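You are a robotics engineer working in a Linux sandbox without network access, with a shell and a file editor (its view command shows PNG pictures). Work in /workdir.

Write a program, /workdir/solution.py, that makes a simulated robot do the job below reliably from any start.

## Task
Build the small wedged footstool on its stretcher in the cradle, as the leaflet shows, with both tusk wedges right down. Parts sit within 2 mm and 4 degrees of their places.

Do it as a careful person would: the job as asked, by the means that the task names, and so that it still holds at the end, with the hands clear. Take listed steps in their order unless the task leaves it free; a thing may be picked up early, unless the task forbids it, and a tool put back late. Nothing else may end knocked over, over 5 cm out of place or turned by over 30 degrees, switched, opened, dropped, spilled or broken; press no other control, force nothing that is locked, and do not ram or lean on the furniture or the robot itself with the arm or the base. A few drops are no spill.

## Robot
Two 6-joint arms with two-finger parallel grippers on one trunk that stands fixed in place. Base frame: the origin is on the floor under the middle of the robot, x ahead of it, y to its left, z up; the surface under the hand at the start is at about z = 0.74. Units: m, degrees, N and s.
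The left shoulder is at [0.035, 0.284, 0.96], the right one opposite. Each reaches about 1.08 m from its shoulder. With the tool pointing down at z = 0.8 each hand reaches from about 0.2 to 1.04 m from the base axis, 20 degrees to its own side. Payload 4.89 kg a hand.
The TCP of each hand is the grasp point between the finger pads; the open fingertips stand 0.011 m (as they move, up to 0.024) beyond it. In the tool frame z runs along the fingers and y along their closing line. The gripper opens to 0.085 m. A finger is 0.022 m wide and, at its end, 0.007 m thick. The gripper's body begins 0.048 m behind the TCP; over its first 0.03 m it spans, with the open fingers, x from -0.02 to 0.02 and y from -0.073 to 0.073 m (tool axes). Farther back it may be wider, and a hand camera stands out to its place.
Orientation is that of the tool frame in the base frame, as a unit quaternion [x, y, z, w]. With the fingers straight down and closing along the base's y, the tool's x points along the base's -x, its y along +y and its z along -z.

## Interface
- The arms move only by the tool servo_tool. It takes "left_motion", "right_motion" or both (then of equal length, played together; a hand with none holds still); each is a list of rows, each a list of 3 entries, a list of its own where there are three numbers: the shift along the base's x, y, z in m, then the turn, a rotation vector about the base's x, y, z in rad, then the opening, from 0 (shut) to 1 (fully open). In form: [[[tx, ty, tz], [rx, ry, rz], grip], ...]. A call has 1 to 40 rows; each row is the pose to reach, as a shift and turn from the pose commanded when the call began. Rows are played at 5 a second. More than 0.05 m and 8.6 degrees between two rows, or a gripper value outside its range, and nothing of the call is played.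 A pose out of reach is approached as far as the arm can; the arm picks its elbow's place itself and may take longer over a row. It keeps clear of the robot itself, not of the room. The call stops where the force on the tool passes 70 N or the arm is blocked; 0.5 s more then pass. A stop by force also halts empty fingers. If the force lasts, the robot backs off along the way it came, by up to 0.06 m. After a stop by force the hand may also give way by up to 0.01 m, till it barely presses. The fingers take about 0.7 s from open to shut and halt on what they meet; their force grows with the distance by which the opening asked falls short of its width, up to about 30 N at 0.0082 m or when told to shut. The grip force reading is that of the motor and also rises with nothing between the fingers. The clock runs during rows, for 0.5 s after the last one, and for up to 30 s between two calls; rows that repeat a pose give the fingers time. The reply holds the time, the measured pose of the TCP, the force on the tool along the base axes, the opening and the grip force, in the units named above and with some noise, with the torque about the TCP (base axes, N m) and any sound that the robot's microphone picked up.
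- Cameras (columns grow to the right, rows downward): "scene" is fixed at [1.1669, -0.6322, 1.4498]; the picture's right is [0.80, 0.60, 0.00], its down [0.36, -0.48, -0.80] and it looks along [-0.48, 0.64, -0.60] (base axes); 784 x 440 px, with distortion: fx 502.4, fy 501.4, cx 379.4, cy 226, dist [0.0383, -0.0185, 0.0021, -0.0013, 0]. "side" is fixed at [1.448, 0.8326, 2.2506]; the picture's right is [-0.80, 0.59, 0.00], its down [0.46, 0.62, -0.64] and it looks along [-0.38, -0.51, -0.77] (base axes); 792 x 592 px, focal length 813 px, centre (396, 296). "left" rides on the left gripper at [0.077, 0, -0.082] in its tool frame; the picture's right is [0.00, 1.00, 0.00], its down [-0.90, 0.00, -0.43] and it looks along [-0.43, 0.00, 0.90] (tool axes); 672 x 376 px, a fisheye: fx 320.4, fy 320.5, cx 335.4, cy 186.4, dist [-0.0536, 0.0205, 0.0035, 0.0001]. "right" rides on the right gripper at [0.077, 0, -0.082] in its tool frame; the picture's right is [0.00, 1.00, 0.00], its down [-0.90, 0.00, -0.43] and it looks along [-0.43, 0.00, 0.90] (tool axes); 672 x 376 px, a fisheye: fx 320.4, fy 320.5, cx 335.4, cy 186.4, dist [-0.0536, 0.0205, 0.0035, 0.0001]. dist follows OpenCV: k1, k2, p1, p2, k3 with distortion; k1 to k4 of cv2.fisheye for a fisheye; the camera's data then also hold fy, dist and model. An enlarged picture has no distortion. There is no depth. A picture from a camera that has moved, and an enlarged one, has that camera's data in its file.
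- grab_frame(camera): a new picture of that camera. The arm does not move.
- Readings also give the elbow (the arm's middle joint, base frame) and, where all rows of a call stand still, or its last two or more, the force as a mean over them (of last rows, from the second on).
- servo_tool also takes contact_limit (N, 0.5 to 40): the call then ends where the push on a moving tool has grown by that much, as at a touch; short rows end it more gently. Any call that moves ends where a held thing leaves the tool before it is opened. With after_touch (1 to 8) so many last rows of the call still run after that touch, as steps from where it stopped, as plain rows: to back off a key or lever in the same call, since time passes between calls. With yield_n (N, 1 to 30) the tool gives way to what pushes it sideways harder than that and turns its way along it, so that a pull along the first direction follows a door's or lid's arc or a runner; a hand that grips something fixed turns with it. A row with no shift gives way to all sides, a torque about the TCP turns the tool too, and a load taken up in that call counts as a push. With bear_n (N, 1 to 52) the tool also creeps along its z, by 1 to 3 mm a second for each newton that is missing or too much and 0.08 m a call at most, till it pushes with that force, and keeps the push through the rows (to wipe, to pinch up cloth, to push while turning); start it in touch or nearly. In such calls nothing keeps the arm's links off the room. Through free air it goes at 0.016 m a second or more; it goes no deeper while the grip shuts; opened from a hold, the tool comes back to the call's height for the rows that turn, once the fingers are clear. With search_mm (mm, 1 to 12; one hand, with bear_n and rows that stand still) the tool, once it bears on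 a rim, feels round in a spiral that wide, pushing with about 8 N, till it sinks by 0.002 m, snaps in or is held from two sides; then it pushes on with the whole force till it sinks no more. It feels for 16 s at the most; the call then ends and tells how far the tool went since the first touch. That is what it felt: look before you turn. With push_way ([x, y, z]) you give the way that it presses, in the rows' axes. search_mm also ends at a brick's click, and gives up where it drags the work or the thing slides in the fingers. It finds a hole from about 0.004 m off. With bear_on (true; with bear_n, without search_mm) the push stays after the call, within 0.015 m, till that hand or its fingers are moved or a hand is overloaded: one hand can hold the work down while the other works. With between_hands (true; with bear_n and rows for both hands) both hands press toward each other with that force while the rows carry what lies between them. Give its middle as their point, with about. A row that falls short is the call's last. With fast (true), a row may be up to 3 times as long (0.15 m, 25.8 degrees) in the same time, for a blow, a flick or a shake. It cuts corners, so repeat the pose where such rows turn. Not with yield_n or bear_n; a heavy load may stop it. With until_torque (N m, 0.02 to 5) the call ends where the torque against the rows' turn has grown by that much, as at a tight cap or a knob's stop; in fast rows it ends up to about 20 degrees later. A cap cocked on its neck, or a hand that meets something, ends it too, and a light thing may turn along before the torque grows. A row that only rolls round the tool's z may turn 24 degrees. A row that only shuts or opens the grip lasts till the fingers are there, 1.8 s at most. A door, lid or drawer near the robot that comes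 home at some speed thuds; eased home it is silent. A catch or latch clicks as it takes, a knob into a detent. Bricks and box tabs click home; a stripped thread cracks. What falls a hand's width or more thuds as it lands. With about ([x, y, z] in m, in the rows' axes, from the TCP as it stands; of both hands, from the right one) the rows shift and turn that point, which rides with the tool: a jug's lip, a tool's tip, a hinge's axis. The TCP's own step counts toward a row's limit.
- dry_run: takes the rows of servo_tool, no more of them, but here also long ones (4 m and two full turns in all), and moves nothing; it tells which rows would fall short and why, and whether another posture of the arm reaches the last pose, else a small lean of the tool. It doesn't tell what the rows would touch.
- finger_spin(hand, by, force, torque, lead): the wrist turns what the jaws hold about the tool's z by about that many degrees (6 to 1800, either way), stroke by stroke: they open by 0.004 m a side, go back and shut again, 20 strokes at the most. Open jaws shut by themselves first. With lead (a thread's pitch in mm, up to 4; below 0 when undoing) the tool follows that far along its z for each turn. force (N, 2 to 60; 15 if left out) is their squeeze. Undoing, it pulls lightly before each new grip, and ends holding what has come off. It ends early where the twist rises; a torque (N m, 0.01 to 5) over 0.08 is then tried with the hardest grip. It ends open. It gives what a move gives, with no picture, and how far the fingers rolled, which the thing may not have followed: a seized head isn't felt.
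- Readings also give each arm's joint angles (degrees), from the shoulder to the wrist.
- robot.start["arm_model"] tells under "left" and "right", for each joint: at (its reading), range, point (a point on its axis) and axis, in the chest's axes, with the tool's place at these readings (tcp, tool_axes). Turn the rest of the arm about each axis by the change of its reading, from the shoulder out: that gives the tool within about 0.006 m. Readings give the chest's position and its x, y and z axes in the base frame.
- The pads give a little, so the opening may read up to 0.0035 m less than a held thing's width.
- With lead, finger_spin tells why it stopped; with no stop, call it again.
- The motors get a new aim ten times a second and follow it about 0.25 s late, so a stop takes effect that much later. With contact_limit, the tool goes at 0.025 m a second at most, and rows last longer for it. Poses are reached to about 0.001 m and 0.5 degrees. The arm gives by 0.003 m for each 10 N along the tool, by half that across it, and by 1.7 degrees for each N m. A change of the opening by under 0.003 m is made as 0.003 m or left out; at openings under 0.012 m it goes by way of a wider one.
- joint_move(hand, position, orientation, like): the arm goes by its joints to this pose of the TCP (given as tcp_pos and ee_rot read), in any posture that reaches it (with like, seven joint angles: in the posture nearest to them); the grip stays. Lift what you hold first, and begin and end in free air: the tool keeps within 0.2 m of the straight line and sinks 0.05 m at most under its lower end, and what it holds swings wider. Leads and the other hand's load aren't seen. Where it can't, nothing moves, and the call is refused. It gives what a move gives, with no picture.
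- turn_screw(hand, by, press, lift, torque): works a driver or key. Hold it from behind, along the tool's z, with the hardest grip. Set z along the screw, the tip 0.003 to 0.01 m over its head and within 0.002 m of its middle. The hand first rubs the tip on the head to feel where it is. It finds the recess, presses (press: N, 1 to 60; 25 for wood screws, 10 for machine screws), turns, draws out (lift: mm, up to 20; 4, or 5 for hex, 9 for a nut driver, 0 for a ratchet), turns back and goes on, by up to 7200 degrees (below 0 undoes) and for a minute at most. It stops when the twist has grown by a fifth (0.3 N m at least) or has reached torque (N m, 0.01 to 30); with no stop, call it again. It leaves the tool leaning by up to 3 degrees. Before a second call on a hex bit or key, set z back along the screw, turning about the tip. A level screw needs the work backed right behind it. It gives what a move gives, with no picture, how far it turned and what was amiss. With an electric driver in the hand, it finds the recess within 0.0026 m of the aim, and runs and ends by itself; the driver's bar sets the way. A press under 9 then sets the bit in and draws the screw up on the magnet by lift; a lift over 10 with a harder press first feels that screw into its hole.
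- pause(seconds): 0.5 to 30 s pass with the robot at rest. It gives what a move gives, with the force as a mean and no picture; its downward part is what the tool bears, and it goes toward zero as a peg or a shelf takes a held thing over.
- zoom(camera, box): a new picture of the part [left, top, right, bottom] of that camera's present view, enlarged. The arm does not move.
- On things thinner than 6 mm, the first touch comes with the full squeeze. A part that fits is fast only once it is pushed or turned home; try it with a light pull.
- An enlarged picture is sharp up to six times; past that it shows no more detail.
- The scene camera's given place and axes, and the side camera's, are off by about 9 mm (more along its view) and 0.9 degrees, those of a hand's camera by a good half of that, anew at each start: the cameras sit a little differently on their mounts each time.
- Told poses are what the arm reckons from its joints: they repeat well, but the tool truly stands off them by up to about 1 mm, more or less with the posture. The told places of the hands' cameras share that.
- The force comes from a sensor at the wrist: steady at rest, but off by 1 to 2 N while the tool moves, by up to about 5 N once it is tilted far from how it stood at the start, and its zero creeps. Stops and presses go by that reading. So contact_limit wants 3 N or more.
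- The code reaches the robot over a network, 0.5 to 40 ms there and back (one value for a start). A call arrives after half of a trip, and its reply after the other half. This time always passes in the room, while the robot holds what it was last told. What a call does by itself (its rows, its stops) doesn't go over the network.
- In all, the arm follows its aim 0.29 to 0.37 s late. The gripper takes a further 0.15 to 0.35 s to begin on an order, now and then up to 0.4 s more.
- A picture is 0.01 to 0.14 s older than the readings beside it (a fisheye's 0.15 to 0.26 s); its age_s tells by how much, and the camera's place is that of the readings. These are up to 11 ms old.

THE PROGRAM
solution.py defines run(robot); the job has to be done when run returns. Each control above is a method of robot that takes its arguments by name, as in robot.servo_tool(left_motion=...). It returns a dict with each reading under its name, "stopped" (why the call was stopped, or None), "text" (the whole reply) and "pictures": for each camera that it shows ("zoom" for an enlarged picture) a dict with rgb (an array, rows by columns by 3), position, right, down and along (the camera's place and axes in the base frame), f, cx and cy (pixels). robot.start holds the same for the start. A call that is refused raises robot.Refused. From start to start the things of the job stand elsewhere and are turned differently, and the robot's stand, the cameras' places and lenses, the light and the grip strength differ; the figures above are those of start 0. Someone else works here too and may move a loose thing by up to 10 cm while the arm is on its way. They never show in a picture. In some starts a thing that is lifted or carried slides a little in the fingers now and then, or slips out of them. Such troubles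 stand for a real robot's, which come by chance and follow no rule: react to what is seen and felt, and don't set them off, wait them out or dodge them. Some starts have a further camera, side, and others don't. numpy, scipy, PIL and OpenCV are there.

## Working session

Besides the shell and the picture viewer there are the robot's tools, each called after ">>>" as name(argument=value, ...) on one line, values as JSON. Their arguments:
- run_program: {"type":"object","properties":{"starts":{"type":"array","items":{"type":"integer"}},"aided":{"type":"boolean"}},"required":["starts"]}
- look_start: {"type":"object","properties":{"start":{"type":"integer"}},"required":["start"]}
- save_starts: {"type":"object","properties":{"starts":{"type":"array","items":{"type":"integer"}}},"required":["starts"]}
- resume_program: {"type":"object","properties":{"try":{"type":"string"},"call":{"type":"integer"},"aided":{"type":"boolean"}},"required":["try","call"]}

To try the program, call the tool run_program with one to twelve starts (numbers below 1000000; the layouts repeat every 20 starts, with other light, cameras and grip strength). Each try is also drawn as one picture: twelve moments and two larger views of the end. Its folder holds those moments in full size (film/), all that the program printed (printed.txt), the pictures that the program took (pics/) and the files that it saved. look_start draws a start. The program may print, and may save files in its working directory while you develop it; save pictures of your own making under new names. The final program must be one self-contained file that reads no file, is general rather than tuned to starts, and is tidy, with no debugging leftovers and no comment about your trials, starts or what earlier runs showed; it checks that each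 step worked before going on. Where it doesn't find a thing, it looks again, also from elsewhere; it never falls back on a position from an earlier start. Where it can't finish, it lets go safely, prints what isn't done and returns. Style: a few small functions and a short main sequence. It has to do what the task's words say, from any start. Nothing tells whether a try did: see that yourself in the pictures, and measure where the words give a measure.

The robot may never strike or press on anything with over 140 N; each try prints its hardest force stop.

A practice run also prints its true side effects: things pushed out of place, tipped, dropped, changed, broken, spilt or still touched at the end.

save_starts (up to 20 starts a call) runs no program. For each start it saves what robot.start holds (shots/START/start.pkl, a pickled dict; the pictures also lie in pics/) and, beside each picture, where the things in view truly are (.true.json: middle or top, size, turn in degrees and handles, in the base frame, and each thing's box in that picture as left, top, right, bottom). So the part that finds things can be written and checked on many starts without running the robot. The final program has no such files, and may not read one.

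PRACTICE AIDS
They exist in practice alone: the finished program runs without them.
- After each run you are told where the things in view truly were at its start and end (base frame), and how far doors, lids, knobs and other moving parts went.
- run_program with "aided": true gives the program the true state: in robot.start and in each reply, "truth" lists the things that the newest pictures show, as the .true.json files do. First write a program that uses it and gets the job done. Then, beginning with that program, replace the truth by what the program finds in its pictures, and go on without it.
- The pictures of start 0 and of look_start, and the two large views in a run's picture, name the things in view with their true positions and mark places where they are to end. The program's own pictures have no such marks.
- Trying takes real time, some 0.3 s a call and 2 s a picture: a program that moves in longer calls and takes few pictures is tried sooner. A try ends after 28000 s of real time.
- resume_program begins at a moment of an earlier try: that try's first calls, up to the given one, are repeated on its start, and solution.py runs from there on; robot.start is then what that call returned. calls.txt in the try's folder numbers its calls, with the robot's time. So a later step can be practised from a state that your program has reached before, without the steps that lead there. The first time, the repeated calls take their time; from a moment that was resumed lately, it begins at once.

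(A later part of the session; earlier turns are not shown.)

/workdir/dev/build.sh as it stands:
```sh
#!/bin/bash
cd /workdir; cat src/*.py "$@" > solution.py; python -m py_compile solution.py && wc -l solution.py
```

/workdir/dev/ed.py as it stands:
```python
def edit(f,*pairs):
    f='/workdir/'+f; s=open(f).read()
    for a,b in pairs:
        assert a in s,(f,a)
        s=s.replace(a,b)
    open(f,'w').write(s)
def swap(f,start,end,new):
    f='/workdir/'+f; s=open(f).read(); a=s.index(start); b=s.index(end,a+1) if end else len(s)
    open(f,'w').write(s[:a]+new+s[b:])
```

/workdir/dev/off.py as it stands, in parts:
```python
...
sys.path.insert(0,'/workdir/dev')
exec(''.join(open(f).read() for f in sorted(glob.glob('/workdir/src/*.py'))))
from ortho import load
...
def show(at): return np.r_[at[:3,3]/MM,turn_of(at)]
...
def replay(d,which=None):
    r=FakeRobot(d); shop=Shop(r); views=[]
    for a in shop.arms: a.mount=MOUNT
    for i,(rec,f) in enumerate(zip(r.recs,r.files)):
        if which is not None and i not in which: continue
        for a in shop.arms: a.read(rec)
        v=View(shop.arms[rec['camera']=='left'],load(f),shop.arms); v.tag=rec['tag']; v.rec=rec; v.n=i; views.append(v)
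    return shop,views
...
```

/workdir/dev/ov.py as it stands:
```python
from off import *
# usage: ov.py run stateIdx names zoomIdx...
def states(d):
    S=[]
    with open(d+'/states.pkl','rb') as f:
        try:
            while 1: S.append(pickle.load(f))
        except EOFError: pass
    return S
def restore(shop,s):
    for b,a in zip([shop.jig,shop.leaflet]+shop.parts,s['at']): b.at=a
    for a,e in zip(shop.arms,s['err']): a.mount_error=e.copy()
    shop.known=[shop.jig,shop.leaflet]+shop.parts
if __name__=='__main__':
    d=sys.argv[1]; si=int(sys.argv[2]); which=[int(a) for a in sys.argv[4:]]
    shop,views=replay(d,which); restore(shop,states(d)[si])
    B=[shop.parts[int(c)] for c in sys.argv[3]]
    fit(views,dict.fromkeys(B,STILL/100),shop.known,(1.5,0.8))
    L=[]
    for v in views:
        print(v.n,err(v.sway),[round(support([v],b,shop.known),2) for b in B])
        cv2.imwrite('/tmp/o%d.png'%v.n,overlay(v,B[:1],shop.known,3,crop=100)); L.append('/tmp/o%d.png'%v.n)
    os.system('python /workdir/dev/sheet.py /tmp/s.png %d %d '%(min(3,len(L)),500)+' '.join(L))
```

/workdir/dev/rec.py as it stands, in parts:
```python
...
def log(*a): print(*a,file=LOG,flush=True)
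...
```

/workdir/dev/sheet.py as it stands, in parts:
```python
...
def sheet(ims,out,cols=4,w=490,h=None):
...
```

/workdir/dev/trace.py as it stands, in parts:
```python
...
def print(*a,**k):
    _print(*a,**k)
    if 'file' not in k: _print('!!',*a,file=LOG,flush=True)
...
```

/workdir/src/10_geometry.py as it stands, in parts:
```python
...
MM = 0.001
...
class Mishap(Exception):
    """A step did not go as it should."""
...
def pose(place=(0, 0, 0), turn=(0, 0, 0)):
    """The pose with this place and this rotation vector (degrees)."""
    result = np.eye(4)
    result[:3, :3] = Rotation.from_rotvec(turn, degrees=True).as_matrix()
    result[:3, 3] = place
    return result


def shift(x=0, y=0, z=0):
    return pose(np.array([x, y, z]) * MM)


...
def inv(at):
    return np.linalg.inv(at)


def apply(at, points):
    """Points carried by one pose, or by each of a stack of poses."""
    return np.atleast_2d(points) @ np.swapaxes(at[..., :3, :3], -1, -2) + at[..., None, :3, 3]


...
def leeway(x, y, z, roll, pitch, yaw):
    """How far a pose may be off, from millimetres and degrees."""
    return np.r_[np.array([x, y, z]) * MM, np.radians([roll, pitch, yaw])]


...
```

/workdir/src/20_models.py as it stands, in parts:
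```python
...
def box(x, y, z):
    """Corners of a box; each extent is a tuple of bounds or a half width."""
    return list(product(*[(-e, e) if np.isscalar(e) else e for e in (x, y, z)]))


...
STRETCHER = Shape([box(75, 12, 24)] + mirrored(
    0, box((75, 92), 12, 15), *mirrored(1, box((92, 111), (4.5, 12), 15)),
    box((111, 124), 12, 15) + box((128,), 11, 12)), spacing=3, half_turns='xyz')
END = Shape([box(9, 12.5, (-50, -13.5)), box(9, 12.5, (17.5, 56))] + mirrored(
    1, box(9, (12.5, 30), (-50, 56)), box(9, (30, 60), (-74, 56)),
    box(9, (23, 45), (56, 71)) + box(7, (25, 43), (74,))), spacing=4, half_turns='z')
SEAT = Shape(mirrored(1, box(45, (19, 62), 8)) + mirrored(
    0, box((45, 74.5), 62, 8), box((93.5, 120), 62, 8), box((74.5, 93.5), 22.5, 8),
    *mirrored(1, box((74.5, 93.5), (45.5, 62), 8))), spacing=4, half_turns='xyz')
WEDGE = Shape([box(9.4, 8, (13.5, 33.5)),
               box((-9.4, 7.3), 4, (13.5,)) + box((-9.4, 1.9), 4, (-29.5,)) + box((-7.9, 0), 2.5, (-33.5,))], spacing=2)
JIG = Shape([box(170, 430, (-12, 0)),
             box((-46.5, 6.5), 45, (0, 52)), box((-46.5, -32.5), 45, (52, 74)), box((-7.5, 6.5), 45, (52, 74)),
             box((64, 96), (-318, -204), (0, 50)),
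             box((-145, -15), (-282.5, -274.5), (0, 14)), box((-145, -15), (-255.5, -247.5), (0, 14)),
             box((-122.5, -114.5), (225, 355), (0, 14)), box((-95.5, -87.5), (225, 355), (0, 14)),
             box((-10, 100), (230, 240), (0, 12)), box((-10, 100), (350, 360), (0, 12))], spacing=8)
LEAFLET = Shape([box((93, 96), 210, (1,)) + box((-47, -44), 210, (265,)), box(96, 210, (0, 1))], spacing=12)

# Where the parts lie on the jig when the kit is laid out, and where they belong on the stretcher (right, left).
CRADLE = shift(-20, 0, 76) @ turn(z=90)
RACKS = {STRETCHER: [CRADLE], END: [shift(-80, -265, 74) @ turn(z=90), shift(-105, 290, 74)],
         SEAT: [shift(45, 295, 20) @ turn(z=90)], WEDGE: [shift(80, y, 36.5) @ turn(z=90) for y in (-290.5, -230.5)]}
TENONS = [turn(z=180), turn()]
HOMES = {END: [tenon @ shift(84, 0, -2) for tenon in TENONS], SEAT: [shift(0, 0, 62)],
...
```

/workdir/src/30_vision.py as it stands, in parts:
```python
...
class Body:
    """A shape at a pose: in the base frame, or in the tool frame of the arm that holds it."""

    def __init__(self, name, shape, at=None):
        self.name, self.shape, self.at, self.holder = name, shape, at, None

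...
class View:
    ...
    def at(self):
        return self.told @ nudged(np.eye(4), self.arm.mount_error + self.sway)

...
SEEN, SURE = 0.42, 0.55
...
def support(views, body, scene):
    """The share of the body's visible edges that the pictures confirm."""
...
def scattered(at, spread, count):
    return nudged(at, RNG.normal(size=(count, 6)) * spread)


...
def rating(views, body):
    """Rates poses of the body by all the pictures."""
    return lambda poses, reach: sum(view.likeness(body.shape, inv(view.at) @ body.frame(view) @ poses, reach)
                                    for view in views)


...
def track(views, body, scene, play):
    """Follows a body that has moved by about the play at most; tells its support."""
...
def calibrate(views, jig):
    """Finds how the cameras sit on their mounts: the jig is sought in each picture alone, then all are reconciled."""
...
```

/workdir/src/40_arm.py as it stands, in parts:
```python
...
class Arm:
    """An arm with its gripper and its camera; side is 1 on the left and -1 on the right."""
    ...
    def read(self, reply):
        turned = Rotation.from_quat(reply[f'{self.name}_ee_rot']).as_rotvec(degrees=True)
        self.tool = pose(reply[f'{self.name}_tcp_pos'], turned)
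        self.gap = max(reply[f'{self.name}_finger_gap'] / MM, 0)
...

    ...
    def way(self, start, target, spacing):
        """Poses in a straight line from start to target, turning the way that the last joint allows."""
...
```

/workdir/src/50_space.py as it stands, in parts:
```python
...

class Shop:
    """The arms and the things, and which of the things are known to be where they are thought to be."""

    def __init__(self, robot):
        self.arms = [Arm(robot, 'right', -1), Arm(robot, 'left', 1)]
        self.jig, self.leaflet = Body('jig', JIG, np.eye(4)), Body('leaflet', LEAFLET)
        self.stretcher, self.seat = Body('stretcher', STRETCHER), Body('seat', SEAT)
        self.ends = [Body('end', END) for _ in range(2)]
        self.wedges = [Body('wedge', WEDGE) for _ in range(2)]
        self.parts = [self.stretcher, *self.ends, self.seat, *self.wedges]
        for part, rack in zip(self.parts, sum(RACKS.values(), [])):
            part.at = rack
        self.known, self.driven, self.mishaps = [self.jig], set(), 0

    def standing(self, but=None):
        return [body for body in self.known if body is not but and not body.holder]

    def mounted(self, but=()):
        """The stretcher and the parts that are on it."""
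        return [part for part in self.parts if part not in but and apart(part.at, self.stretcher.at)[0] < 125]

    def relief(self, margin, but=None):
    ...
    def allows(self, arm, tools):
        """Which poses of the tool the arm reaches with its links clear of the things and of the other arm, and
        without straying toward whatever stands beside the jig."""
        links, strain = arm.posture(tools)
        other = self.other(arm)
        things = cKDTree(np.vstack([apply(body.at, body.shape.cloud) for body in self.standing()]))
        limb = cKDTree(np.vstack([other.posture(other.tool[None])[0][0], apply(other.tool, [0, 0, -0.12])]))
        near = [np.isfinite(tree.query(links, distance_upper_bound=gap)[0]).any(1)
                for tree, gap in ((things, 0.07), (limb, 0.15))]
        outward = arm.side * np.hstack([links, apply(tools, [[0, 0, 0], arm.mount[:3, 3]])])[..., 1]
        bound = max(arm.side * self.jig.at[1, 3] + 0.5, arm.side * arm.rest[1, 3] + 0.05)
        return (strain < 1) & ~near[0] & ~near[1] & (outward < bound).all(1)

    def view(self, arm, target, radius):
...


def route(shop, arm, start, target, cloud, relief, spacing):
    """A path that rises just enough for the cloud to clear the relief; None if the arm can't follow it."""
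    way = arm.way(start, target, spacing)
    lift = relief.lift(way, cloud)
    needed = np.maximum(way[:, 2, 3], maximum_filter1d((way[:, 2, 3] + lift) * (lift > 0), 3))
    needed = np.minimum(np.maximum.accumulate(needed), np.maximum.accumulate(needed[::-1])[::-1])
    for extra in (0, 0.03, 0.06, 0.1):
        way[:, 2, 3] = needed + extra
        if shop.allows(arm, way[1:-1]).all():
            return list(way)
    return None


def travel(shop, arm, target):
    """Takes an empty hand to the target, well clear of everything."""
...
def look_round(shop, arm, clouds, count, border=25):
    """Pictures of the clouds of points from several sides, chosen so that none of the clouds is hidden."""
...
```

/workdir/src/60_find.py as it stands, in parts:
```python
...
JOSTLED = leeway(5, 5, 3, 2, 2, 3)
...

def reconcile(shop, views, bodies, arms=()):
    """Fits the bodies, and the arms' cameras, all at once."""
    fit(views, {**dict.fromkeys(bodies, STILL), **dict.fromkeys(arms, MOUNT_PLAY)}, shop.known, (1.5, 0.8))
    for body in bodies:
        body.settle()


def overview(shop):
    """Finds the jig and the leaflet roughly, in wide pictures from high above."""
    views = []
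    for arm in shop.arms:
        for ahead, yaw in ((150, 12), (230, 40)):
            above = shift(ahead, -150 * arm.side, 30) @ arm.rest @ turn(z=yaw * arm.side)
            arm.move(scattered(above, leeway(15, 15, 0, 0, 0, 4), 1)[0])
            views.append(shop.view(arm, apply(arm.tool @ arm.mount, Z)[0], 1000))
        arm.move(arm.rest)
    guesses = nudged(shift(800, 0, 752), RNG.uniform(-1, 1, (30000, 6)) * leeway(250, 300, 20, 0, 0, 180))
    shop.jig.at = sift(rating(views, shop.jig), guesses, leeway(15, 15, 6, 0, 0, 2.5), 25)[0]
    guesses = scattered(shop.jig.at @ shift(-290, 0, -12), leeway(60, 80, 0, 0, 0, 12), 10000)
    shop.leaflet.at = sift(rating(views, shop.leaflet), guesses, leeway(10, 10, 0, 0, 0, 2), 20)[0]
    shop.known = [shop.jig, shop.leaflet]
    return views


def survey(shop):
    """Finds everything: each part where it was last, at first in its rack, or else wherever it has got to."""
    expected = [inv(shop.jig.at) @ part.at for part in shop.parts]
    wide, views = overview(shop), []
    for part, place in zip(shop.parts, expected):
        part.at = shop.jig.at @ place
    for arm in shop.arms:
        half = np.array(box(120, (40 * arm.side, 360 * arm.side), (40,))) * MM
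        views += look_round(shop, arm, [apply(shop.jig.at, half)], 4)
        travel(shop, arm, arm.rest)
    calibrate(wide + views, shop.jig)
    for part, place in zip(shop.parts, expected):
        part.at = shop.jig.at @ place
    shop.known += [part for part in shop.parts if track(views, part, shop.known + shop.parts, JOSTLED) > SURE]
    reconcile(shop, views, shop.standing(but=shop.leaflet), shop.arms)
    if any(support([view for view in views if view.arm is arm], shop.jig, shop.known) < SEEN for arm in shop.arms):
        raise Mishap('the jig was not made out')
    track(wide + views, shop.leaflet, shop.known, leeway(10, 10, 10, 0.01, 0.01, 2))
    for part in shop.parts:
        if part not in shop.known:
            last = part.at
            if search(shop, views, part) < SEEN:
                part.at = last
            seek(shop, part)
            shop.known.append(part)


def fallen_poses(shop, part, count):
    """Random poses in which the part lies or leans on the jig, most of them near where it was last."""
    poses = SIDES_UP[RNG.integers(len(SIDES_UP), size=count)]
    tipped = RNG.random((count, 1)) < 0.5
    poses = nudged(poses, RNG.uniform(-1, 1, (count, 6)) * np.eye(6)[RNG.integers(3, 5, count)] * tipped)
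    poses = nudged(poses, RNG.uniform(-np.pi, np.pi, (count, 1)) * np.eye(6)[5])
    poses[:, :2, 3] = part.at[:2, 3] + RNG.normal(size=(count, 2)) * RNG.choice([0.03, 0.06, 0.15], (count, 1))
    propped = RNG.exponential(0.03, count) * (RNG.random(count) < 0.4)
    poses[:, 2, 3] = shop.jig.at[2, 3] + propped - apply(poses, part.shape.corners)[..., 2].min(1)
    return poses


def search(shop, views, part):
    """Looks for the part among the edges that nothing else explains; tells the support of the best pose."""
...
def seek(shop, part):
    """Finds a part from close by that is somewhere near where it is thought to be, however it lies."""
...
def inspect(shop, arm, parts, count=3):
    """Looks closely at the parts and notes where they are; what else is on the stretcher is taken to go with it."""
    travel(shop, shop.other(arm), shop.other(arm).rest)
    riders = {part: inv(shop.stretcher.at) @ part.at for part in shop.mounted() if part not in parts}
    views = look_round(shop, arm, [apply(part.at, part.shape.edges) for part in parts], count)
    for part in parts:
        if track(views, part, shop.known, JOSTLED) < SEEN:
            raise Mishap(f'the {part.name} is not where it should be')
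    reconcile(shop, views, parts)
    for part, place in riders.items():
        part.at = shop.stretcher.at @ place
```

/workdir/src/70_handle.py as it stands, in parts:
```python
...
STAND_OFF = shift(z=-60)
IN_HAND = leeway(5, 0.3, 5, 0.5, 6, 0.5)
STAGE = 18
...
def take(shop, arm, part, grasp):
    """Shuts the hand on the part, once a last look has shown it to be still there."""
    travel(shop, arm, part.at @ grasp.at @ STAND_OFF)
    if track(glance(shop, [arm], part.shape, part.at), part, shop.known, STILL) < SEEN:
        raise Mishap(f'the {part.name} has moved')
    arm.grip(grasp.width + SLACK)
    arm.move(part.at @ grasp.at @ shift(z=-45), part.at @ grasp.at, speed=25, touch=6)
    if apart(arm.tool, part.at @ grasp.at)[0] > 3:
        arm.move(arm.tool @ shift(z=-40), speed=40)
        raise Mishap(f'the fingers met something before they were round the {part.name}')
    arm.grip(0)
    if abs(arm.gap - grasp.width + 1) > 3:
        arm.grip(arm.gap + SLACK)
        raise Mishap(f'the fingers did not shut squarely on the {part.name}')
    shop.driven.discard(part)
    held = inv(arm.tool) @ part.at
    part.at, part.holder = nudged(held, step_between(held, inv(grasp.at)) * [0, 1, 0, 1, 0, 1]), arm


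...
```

>>> resume_program(try="014_start12", call=435, aided=true)

```text
start 12: the program ran to its end; ended at 1113 s after 2 calls; force stops 0; side effects: none; picture: runs/015_start12/film.png
truly, at the start (base frame, m): stool end middle [0.68, -0.295, 0.826], turned 90.0 degrees; stool end middle [0.655, 0.26, 0.826], turned -180.0 degrees; tusk wedge middle [0.84, -0.32, 0.788], turned 90.0 degrees; tusk wedge middle [0.84, -0.26, 0.788], turned 90.0 degrees; stool seat middle [0.805, 0.265, 0.772], turned 90.0 degrees; stool stretcher middle [0.74, -0.03, 0.828], turned 90.0 degrees; footstool leaflet middle [0.472, -0.03, 0.873], turned 90.0 degrees
truly, at the end (base frame, m): stool end middle [0.74, -0.114, 0.826], turned 90.0 degrees; stool end middle [0.739, 0.054, 0.826], turned 90.0 degrees; tusk wedge middle [0.792, -0.259, 0.759], turned -150.0 degrees; tusk wedge middle [0.84, -0.26, 0.788], turned 88.0 degrees; stool seat middle [0.805, 0.265, 0.772], turned 90.0 degrees
truly, parts that move: veneer press platen slides from 0 (shut) to 50 (open) mm: 0 at the start, 0 to 0 on the way, 0 at the end
Mishap: there is no free way for the left hand
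Mishap: there is no free way for the left hand
Mishap: there is no free way for the left hand
Mishap: there is no free way for the left hand
Mishap: there is no free way for the left hand
Mishap: there is no free way for the left hand
Not done: the ends, the wedges, the seat
time 1112.9 pictures 0 cpu 2
```

```bash
cd /workdir && cat > /tmp/e.py <<'E'
import sys; sys.path.insert(0,'/workdir/dev')
from ed import *
edit('src/50_space.py',("""    for extra in (0, 0.03, 0.06, 0.1):
        way[:, 2, 3] = needed + extra
        if shop.allows(arm, way[1:-1]).all():
""","""    astray = not shop.allows(arm, start[None])[0]
    for extra in (0, 0.03, 0.06, 0.1):
        way[:, 2, 3] = needed + extra
        allowed = np.r_[shop.allows(arm, way[1:-1]), True]
        if allowed[allowed.argmax() if astray else 0:].all():
"""))
E
python /tmp/e.py; dev/build.sh dev/rec.py dev/trace.py; grep "^    1[01][0-9][0-9]\.[0-9] left" runs/014_start12/log.txt | tail -2;  grep "^    1[01][0-9][0-9]\.[0-9] right" runs/014_start12/log.txt | tail -2
```

```text
1326 solution.py
    1112.9 left 22  [ 599.1  348.1 1085.3] F [1.3, 0.0, -0.1] gap 0.0852 0.1
    1115.5 left 10  [ 529.9  420.3 1099.8] F [1.1, -0.7, 0.2] gap 0.0852 0.1
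    1085.5 right 22  [ 529.9 -420.5 1099.9] F [0.6, 0.0, 1.2] gap 0.0852 0.0
    1086.6 right 2  [ 530.  -420.3 1099.9] F [0.5, 0.1, 1.2] gap 0.0852 0.0
```

```bash
cd /workdir && cat > /tmp/e.py <<'E'
import sys; sys.path.insert(0,'/workdir/dev')
from ed import *
edit('src/50_space.py',("""        outward = arm.side * np.hstack([links, apply(tools, [[0, 0, 0], arm.mount[:3, 3]])])[..., 1]
        bound = max(arm.side * self.jig.at[1, 3] + 0.5, arm.side * arm.rest[1, 3] + 0.05)
        return (strain < 1) & ~near[0] & ~near[1] & (outward < bound).all(1)
""","""        bound = max(arm.side * self.jig.at[1, 3] + 0.58, arm.side * arm.rest[1, 3] + arm.OFFSET)
        return (strain < 1) & ~near[0] & ~near[1] & (arm.side * links[..., 1] < bound).all(1)
"""))
E
python /tmp/e.py; dev/build.sh dev/rec.py dev/trace.py
```

```text
1325 solution.py
```

>>> resume_program(try="014_start12", call=435, aided=true)

```text
start 12: the program ran to its end; ended at 1817 s after 253 calls; force stops 0; side effects: none; picture: runs/016_start12/film.png
truly, at the start (base frame, m): stool end middle [0.68, -0.295, 0.826], turned 90.0 degrees; stool end middle [0.655, 0.26, 0.826], turned -180.0 degrees; tusk wedge middle [0.84, -0.32, 0.788], turned 90.0 degrees; tusk wedge middle [0.84, -0.26, 0.788], turned 90.0 degrees; stool seat middle [0.805, 0.265, 0.772], turned 90.0 degrees; stool stretcher middle [0.74, -0.03, 0.828], turned 90.0 degrees; footstool leaflet middle [0.472, -0.03, 0.873], turned 90.0 degrees
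truly, at the end (base frame, m): stool end middle [0.74, -0.114, 0.826], turned 90.0 degrees; stool end middle [0.74, 0.055, 0.826], turned 90.0 degrees; tusk wedge middle [0.739, -0.132, 0.829], turned -90.0 degrees; tusk wedge middle [0.74, 0.074, 0.829], turned 89.0 degrees; stool seat middle [0.74, -0.029, 0.89], turned 90.0 degrees
The footstool is built.
time 1817.0 pictures 81 cpu 112
```

```bash
cd /workdir && cat > dev/br.sh <<'E'
#!/bin/bash
# brief log
grep "^> take\|^> rake\|^> set_down\|^!!\|^> seek\|^< search\|^> slide\|^> drive\|False\|thud" $1/log.txt | sed 's/; the commanded pose.*//; s/  */ /g; s/\. / /g; s/-0 /0 /g' | cut -c1-${2:-110}
E
chmod +x dev/br.sh; dev/br.sh runs/016_start12
```

```text
< search 0.42 7.0s
> seek stretcher
< search 0.42 3.4s
< search 0.76 7.3s
> seek end
< search 0.76 3.4s
< search 0.75 7.7s
> seek end
< search 0.72 3.2s
< search 0.64 6.4s
> seek wedge
< search 0.67 2.7s
> rake wedge
> seek wedge
< search 0.71 2.9s
> take right wedge grasp([ 0 -18 24 -69 -69 -69.] w18.7 c38)
> set_down right wedge goal(jig [ 110 0 7 0 -122 133.])
> take right wedge grasp([ 0 -14 43 -107 107 34.] w18.7 c48)
> set_down right wedge goal(stretcher [-104 0 2 0 0 180.])
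> drive_wedge wedge 0
> take right wedge grasp([ 8 0 40 179 0 -16.] w16 c2)
> set_down right wedge goal(stretcher [104 0 2 0 0 0.])
> drive_wedge wedge 1
> take left seat grasp([ 0 40 7 0 180 0.] w43 c0)
> set_down left seat goal(stretcher [ 0 0 62 0 0 0.])
!! The footstool is built.
!! time 1817.0 pictures 81 cpu 112
```

```bash
cd /workdir && cat > /tmp/e.py <<'E'
import sys,glob,re; sys.path.insert(0,'/workdir/dev')
from ed import *
swap('src/60_find.py','def survey(','def fallen_poses','''def survey(shop):
    """Finds everything: each part where it was last, at first in its rack, or else wherever it has got to."""
    with riding(shop.parts, shop.jig):
        wide, views = overview(shop), []
    for arm in shop.arms:
        half = np.array(box(120, (40 * arm.side, 360 * arm.side), (40,))) * MM
        views += look_round(shop, arm, [apply(shop.jig.at, half)], 4)
        travel(shop, arm, arm.rest)
    with riding(shop.parts, shop.jig):
        calibrate(wide + views, shop.jig)
    supports = {part: track(views, part, shop.bodies, JOSTLED) for part in shop.parts}
    reconcile(shop, views, [shop.jig] + [part for part in shop.parts if supports[part] > SURE], shop.arms)
    if any(support([view for view in views if view.arm is arm], shop.jig, shop.bodies) < SEEN for arm in shop.arms):
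        raise Mishap('the jig was not made out')
    track(wide + views, shop.leaflet, shop.bodies, leeway(10, 10, 10, 0.01, 0.01, 2))
    for part in sorted(shop.parts, key=supports.get):
        if supports[part] <= SURE:
            search(shop, views, part)
            seek(shop, part)


''')
edit('src/60_find.py',("    shop.known = [shop.jig, shop.leaflet]\n",""),
("    guesses = scattered(shop.jig.at @ shift(-290, 0, -12),","    guesses = scattered(shop.jig.at @ LEAFLET_PLACE,"),
("def reconcile(",'''@contextmanager
def riding(parts, base):
    """Keeps the parts in their places on the base while that is located anew."""
    places = [inv(base.at) @ part.at for part in parts]
    try:
        yield
    finally:
        for part, place in zip(parts, places):
            part.at = base.at @ place


def reconcile('''))
swap('src/60_find.py','    riders = {part',None,'''    views = look_round(shop, arm, [apply(part.at, part.shape.edges) for part in parts], count)
    with riding(shop.mounted(but=parts), shop.stretcher):
        for part in parts:
            if track(views, part, shop.bodies, JOSTLED) < SEEN:
                raise Mishap(f'the {part.name} is not where it should be')
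        reconcile(shop, views, parts)


''')
swap('src/50_space.py','class Shop','    def standing','''class Shop:
    """The arms, and the things where they are thought to be."""

    def __init__(self, robot):
        self.arms = [Arm(robot, 'right', -1), Arm(robot, 'left', 1)]
        self.jig, self.leaflet = Body('jig', JIG, np.eye(4)), Body('leaflet', LEAFLET, LEAFLET_PLACE)
        self.stretcher, self.seat = Body('stretcher', STRETCHER, CRADLE), Body('seat', SEAT, RACKS[SEAT][0])
        self.ends = [Body('end', END, rack) for rack in RACKS[END]]
        self.wedges = [Body('wedge', WEDGE, rack) for rack in RACKS[WEDGE]]
        self.parts = [self.stretcher, *self.ends, self.seat, *self.wedges]
        self.bodies = [self.jig, self.leaflet, *self.parts]
        self.driven, self.mishaps = set(), 0

''')
edit('src/20_models.py',("TENONS = [","LEAFLET_PLACE = shift(-290, 0, -12)\nTENONS = ["),("# Where the parts lie on the jig when","# Where things lie by the jig when"),("and where they belong","and where parts belong"))
edit('src/30_vision.py',("def __init__(self, name, shape, at=None)","def __init__(self, name, shape, at)"))
edit('src/70_handle.py',("IN_HAND = leeway(5, 0.3, 5, 0.5, 6, 0.5)","IN_HAND = leeway(6, 0.3, 6, 0.5, 6, 0.5)"))
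for f in glob.glob('/workdir/src/*.py')+glob.glob('/workdir/dev/*.py'):
    s=open(f).read(); open(f,'w').write(s.replace('shop.known','shop.bodies').replace('self.known','self.bodies'))
E
python /tmp/e.py; grep -n known src/*.py; cd dev; cat > s1.py <<'E'
from ov import *
d='../runs/013_start10'
shop,V=replay(d,range(93,105)); S=states(d); restore(shop,S[-1])
wide,views=V[:4],V[4:]
with riding(shop.parts,shop.jig):
    shop.jig.at=pose([0.718,-0.209,0.752]); calibrate(V,shop.jig)
for p in shop.parts:
    if p is not shop.seat: p.at=shift(y=-29)@p.at
shop.seat.at=shift(0,0,500)
for p in shop.parts: print(p.name,round(track(views,p,shop.bodies,JOSTLED),2))
for last in ([0.698,-0.21,0.89],[0.737,-0.024,0.9],[0.72,-0.08,0.9]):
  for k in range(3):
    shop.seat.at=pose(last,(0,0,90)); t=time.time(); s=search(shop,views,shop.seat); print(last,round(s,2),show(shop.seat.at),rating(views,shop.seat)(shop.seat.at[None],12),rating(views,shop.seat)(shop.seat.at[None],2.6),round(time.time()-t,1))
sheet([(str(v.n),np.where((v.edge_distances.min(0)==0)[...,None],np.uint8([0,0,255]),v.image[:,:,::-1].astype('u1'))) for v in views],'/tmp/s.png',4,400)
E
python s1.py
```

```text
Traceback (most recent call last):
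  File "/workdir/dev/s1.py", line 1, in <module>
    from ov import *
  File "/workdir/dev/ov.py", line 1, in <module>
    from off import *
  File "/workdir/dev/off.py", line 3, in <module>
    exec(''.join(open(f).read() for f in sorted(glob.glob('/workdir/src/*.py'))))
    ~~~~^^^^^^^^^^^^^^^^^^^^^^^^^^^^^^^^^^^^^^^^^^^^^^^^^^^^^^^^^^^^^^^^^^^^^^^^^
  File "<string>", line 754, in <module>
NameError: name 'contextmanager' is not defined
```

View /tmp/s.png

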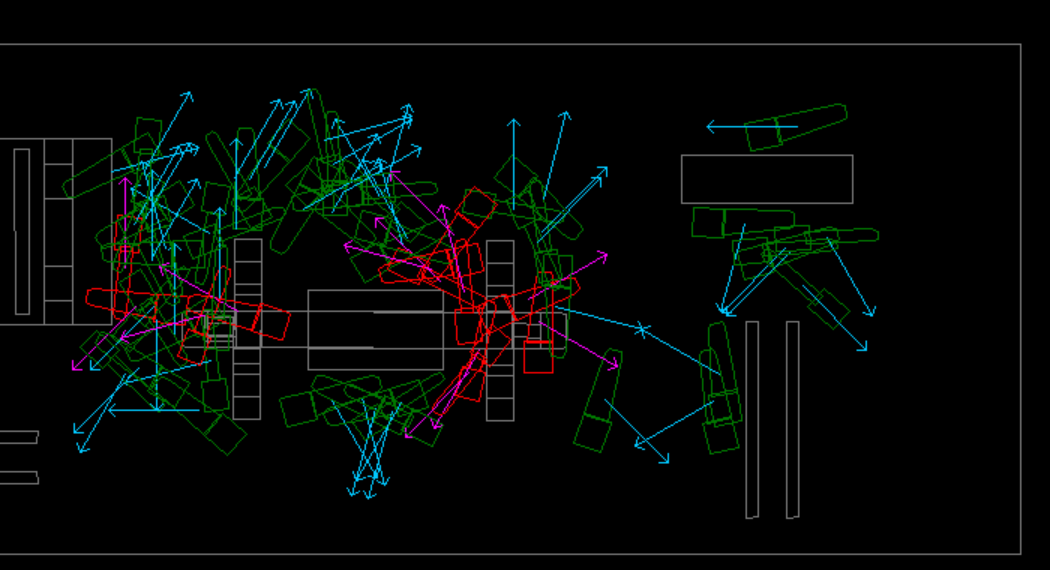

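```bash
cd /workdir && ls . src dev runs && cat src/10_geometry.py src/20_models.py
```

```text
.:
__pycache__
dev
pics
runs
shots
solution.py
src
start0
tmp

dev:
around.sh
br.sh
build.sh
ed.py
flip.py
lg.sh
off.py
ortho.py
ov.py
p1.py
p2.py
p3.py
p4.py
pics.sh
rec.py
s1.py
sheet.py
stats.py
t1.py
t2.py
t3.py
t4.py
trace.py
x_base.py
x_survey.py

runs:
002_start0
003_start0
004_start0
005_start0
006_start0
007_start10
007_start11
007_start2
007_start5
007_start6
007_start8
008_start4
009_start4
010_start21
010_start22
010_start23
010_start24
010_start25
010_start26
010_start27
010_start28
010_start29
010_start30
010_start41
010_start44
011_start0
012_start0
012_start4
013_start1
013_start10
013_start12
013_start13
013_start14
013_start2
013_start3
013_start4
013_start5
013_start6
013_start7
013_start9
014_start10
014_start11
014_start12
014_start15
014_start16
014_start17
014_start18
014_start19
014_start21
014_start23
014_start24
014_start8
015_start12
016_start12

src:
10_geometry.py
20_models.py
30_vision.py
40_arm.py
50_space.py
60_find.py
70_handle.py
80_job.py
"""Builds the wedged footstool: both ends onto the stretcher, both tusk wedges, then the seat.

Solid models of the parts are fitted to the edges in the cameras' pictures; the same models serve to
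choose grasps and paths. Poses are 4 x 4 matrices in metres, the models' corners are in millimetres.
"""
from collections import namedtuple
from contextlib import suppress
from functools import cached_property, lru_cache, partial
from itertools import combinations, product

import cv2
import numpy as np
from scipy.ndimage import maximum_filter1d
from scipy.optimize import least_squares
from scipy.spatial import ConvexHull, cKDTree
from scipy.spatial.transform import Rotation

MM = 0.001
X, Y, Z = np.eye(3)
RNG = np.random.default_rng(0)


class Mishap(Exception):
    """A step did not go as it should."""


def first(candidates):
    """The first of the candidates that is of any use, or None."""
    return next(filter(None, candidates), None)


# ---------------------------------------------------------------- geometry

def pose(place=(0, 0, 0), turn=(0, 0, 0)):
    """The pose with this place and this rotation vector (degrees)."""
    result = np.eye(4)
    result[:3, :3] = Rotation.from_rotvec(turn, degrees=True).as_matrix()
    result[:3, 3] = place
    return result


def shift(x=0, y=0, z=0):
    return pose(np.array([x, y, z]) * MM)


def turn(x=0, y=0, z=0):
    return pose(turn=(x, y, z))


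def inv(at):
    return np.linalg.inv(at)


def apply(at, points):
    """Points carried by one pose, or by each of a stack of poses."""
    return np.atleast_2d(points) @ np.swapaxes(at[..., :3, :3], -1, -2) + at[..., None, :3, 3]


def turn_of(at):
    return Rotation.from_matrix(at[..., :3, :3]).as_rotvec(degrees=True)


def nudged(at, step):
    """The pose shifted by step[:3] (m) and turned about its own origin by step[3:] (rad)."""
    result = np.broadcast_to(at, step.shape[:-1] + (4, 4)).copy()
    result[..., :3, :3] = Rotation.from_rotvec(step[..., 3:]).as_matrix() @ result[..., :3, :3]
    result[..., :3, 3] += step[..., :3]
    return result


def step_between(a, b):
    """The step that nudges pose a to pose b."""
    return np.r_[b[:3, 3] - a[:3, 3], np.radians(turn_of(b @ inv(a)))]


def apart(a, b):
    """Distance (mm) and angle (degrees) between two poses."""
    return np.linalg.norm(a[:3, 3] - b[:3, 3]) / MM, np.linalg.norm(turn_of(inv(a) @ b))


def levelled(at):
    """The pose turned the least so that one of its axes stands plumb."""
    axis = at[:3, np.abs(at[2, :3]).argmax()]
    hinge = np.cross(axis * np.sign(axis[2]), Z)
    return nudged(at, np.r_[0, 0, 0, unit(hinge) * np.arcsin(np.linalg.norm(hinge))])


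def unit(vectors):
    return vectors / (np.linalg.norm(vectors, axis=-1, keepdims=True) + 1e-12)


def leeway(x, y, z, roll, pitch, yaw):
    """How far a pose may be off, from millimetres and degrees."""
    return np.r_[np.array([x, y, z]) * MM, np.radians([roll, pitch, yaw])]


class Shape:
    """A union of convex solids, with points sampled along its edges and over its skin."""

    def __init__(self, solids, spacing, half_turns=''):
        self.symmetries = np.array([np.eye(4)] + [turn(**{axis: 180}) for axis in half_turns])
        self.solids = [np.array(corners, float) * MM for corners in solids]
        hulls = [ConvexHull(corners) for corners in self.solids]
        self.planes = [np.unique(hull.equations.round(8), axis=0) for hull in hulls]
        self.corners = np.vstack(self.solids)
        self.edges, self.tangents = self._sample_edges(spacing * MM)
        runs = np.abs(self.tangents).argmax(1)
        self.weights = len(runs) / 3 / np.bincount(runs)[runs].clip(len(runs) / 6)
        self.cloud = np.vstack([self.corners, self.edges, self._sample_skin(hulls)])

    def like(self, at, reference):
        """Of the poses in which the shape looks as it does at this one, the nearest to the reference."""
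        return min(at @ self.symmetries, key=lambda variant: apart(variant, reference)[1])

    def distance(self, points):
        """Roughly how far outside the shape the points lie; negative inside."""
        return np.min([(points @ p[:, :3].T + p[:, 3]).max(-1) for p in self.planes], axis=0)

    def hides(self, eye, points):
        """Which of the points the shape hides from the eye."""
        hidden = np.zeros(len(points), bool)
        for planes in self.planes:
            start = planes[:, :3] @ eye + planes[:, 3] + 0.05 * MM
            rate = (points - eye) @ planes[:, :3].T + 1e-12
            enters = np.where(rate < 0, -start / rate, 0).max(1, initial=0)
            leaves = np.where(rate > 0, -start / rate, 1).min(1, initial=1)
            hidden |= enters < leaves
        return hidden

    @cached_property
    def aspects(self):
        """For each of the DIRECTIONS, a choice of the edge points that show from there."""
        shown = [np.flatnonzero(~self.hides(2 * way, self.edges)) for way in DIRECTIONS]
        shares = [np.cumsum(self.weights[points]) / self.weights[points].sum() for points in shown]
        return np.array([points[np.searchsorted(share, np.arange(0.5, 80) / 80)] for points, share in zip(shown, shares)])

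    def _sample_edges(self, spacing):
        points, tangents = [], []
        for corners, planes in zip(self.solids, self.planes):
            on_face = np.abs(corners @ planes[:, :3].T + planes[:, 3]).T < 1e-6
            for one, another in combinations(on_face, 2):
                shared = np.unique(corners[one & another], axis=0)
                if len(shared) > 1:
                    run = shared[-1] - shared[0]
                    count = int(np.linalg.norm(run) / spacing + 0.5)
                    points += [shared[0] + run * (i + 0.5) / count for i in range(count)]
                    tangents += [run / max(count, 1)] * count
        points, tangents = np.array(points), np.array(tangents)
        across = unit(np.cross(tangents, [0.31, 0.53, 0.79]))
        angles = np.linspace(0, np.pi, 8, endpoint=False)[:, None, None]
        ring = 0.05 * MM * (np.cos(angles) * across + np.sin(angles) * unit(np.cross(tangents, across)))
        ahead, behind = self.distance(points + ring) < 0, self.distance(points - ring) < 0
        crease = (ahead == behind).any(0) & ~(ahead & behind).all(0)
        return points[crease], tangents[crease]

    @staticmethod
    def _sample_skin(hulls, count=1000):
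        triangles = np.vstack([hull.points[hull.simplices] for hull in hulls])
        sides = triangles[:, 1:] - triangles[:, :1]
        areas = np.linalg.norm(np.cross(sides[:, 0], sides[:, 1]), axis=1)
        drawn = RNG.choice(len(areas), count, p=areas / areas.sum())
        return np.einsum('nk,nkd->nd', RNG.dirichlet([1, 1, 1], count), triangles[drawn])


DIRECTIONS = unit(np.array([way for way in product((-3, -1, 1, 3), repeat=3) if max(np.abs(way)) == 3]))


# ---------------------------------------------------------------- models

def box(x, y, z):
    """Corners of a box; each extent is a tuple of bounds or a half width."""
    return list(product(*[(-e, e) if np.isscalar(e) else e for e in (x, y, z)]))


def mirrored(axis, *solids):
    flip = np.where(np.arange(3) == axis, -1, 1)
    return [np.array(solid) * sign for solid in solids for sign in (1, flip)]


STRETCHER = Shape([box(75, 12, 24)] + mirrored(
    0, box((75, 92), 12, 15), *mirrored(1, box((92, 111), (4.5, 12), 15)),
    box((111, 124), 12, 15) + box((128,), 11, 12)), spacing=3, half_turns='xyz')
END = Shape([box(9, 12.5, (-50, -13.5)), box(9, 12.5, (17.5, 56))] + mirrored(
    1, box(9, (12.5, 30), (-50, 56)), box(9, (30, 60), (-74, 56)),
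    box(9, (23, 45), (56, 71)) + box(7, (25, 43), (74,))), spacing=4, half_turns='z')
SEAT = Shape(mirrored(1, box(45, (19, 62), 8)) + mirrored(
    0, box((45, 74.5), 62, 8), box((93.5, 120), 62, 8), box((74.5, 93.5), 22.5, 8),
    *mirrored(1, box((74.5, 93.5), (45.5, 62), 8))), spacing=4, half_turns='xyz')
WEDGE = Shape([box(9.4, 8, (13.5, 33.5)),
               box((-9.4, 7.3), 4, (13.5,)) + box((-9.4, 1.9), 4, (-29.5,)) + box((-7.9, 0), 2.5, (-33.5,))], spacing=2)
JIG = Shape([box(170, 430, (-12, 0)),
             box((-46.5, 6.5), 45, (0, 52)), box((-46.5, -32.5), 45, (52, 74)), box((-7.5, 6.5), 45, (52, 74)),
             box((64, 96), (-318, -204), (0, 50)),
             box((-145, -15), (-282.5, -274.5), (0, 14)), box((-145, -15), (-255.5, -247.5), (0, 14)),
             box((-122.5, -114.5), (225, 355), (0, 14)), box((-95.5, -87.5), (225, 355), (0, 14)),
             box((-10, 100), (230, 240), (0, 12)), box((-10, 100), (350, 360), (0, 12))], spacing=8)
LEAFLET = Shape([box((93, 96), 210, (1,)) + box((-47, -44), 210, (265,)), box(96, 210, (0, 1))], spacing=12)

# Where things lie by the jig when the kit is laid out, and where parts belong on the stretcher (right, left).
CRADLE = shift(-20, 0, 76) @ turn(z=90)
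RACKS = {STRETCHER: [CRADLE], END: [shift(-80, -265, 74) @ turn(z=90), shift(-105, 290, 74)],
         SEAT: [shift(45, 295, 20) @ turn(z=90)], WEDGE: [shift(80, y, 36.5) @ turn(z=90) for y in (-290.5, -230.5)]}
LEAFLET_PLACE = shift(-290, 0, -12)
TENONS = [turn(z=180), turn()]
HOMES = {END: [tenon @ shift(84, 0, -2) for tenon in TENONS], SEAT: [shift(0, 0, 62)],
         WEDGE: [tenon @ shift(102.5, 0, 1.5) for tenon in TENONS]}


def fingertip(gap):
    """How far the fingertips stand beyond the TCP at this opening (mm)."""
    return np.sqrt(57 ** 2 - (gap / 2 - 5) ** 2) * 0.92 - 28.5


@lru_cache
def hand_shape(gap, with_camera=True):
    """Gripper, wrist and camera in the tool frame, at this opening (whole mm)."""
    pad, tip = gap / 2, fingertip(gap)
    finger = [box(11, (pad, pad + 7.5), (tip - 38, tip - 3)) + box(8, (pad, pad + 7.5), (tip,)),
              box(7.5, (pad + 7.5, pad + 13), (tip - 7,)) + box(7.5, (pad + 7.5, pad + 18), (tip - 38,)),
              box(18, (pad + 1, pad + 30), (tip - 36,)) + box(20, (4, 58 + gap * 0.18), (-48, -78))]
    wrist = [(44 * np.cos(a), 44 * np.sin(a), z) for a in np.arange(8) * np.pi / 4 for z in (-78, -290)]
    body = [box(20, 40, (-48, -78)), box((-62, -20), 22, (-72, -120)), wrist]
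    return Shape(mirrored(1, *finger) + body + [box((55, 102), 20, (-78, -135))] * with_camera, spacing=4)


Grasp = namedtuple('Grasp', 'at width cost')
SLACK = 10


def grasps(point, closing, pointing, width, depths, leans, cost):
    """Grasps that close along one axis of a part and reach past the point along another, leaning about the first.
    Those that are listed first, and have the camera on the side of closing x pointing, cost least."""
    frame = pose(np.array(point) * MM, turn_of(np.column_stack([np.cross(closing, pointing), closing, pointing])))
    return [Grasp(frame @ turn(y=lean) @ turn(z=flip) @ shift(z=depth - fingertip(width)), width,
                  cost + abs(lean) / 4 + flip / 15 + 2 * (depths[0] - depth))
            for depth in depths for lean in {*leans, *np.negative(leans)} for flip in (0, 180)]


def usable(shape, *kinds):
    """The grasps at which the open hand is clear of the part, on all its like sides."""
    return [grasp._replace(at=symmetry @ grasp.at) for grasp in sum(kinds, [])
            if shape.distance(apply(grasp.at, hand_shape(round(grasp.width) + SLACK).cloud)).min() > MM
            for symmetry in shape.symmetries]


GRASPS = {
    END: usable(END, grasps((0, 0, 45), X, -Z, 18, [24, 15], [0], 0),
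                grasps((0, 42, 45), X, unit(-Y - Z), 18, [12], [0, 20, 40], 15),
                grasps((0, 48, 0), X, -Y, 18, [12], [0, 20, 40], 15),
                grasps((0, 45, -58), X, unit(Z - Y), 18, [12], [0, 20, 40], 25),
                grasps((0, 36.2, 2), Y, X, 47.5, [7], [0, 15, 165, 180], 15),
                grasps((0, 34, 65), Y, -Z, 22, [3, 1], [35, 45, 55], 30),
                grasps((0, 45, -62), Y, X, 30, [7, 3], [0, 30, 150, 180], 50)),
    WEDGE: usable(WEDGE, grasps((5, 0, 23.5), -Y, -Z, 16, [7.5], [0, 10, 17, 24, 31], 0),
                  grasps((0, 0, 23.5), -Y, -Z, 16, [6, 3, 0], [0, 20, 35, 45, 55, 70, 90, 110, 130], 15),
                  grasps((0, 0, 23.5), X, -Z, 18.7, [6, 3, 0], [0, 20, 35, 45, 55, 70, 90, 110, 130], 15),
                  grasps((-3.3, 0, -22), X, Z, 13, [6, 3, 0], [35, 50, 70, 90], 60),
                  grasps((-3.3, 0, -22), Y, Z, 8, [4, 1, -2], [35, 50, 70, 90], 60),
                  *[grasps((-3, 0, 0), Z, way, 67, [5, 2], [0, 20, 40], 70) for way in (X, -X, Y, -Y)]),
    SEAT: usable(SEAT, grasps((0, 40.5, 0), Y, -Z, 43, [15, 6, 3], [0, 15, 30], 0),
                 grasps((0, 50, 0), Z, -Y, 16, [14], [0, 25, 50], 45),
                 grasps((108, 0, 0), Z, -X, 16, [14], [0, 25, 50], 65)),
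    STRETCHER: usable(STRETCHER, grasps((0, 0, 14), Y, -Z, 24, [12], [0, 20, 40], 0),
                      grasps((0, 0, 0), Z, Y, 48, [10], [0, 20, 40], 10)),
}
```

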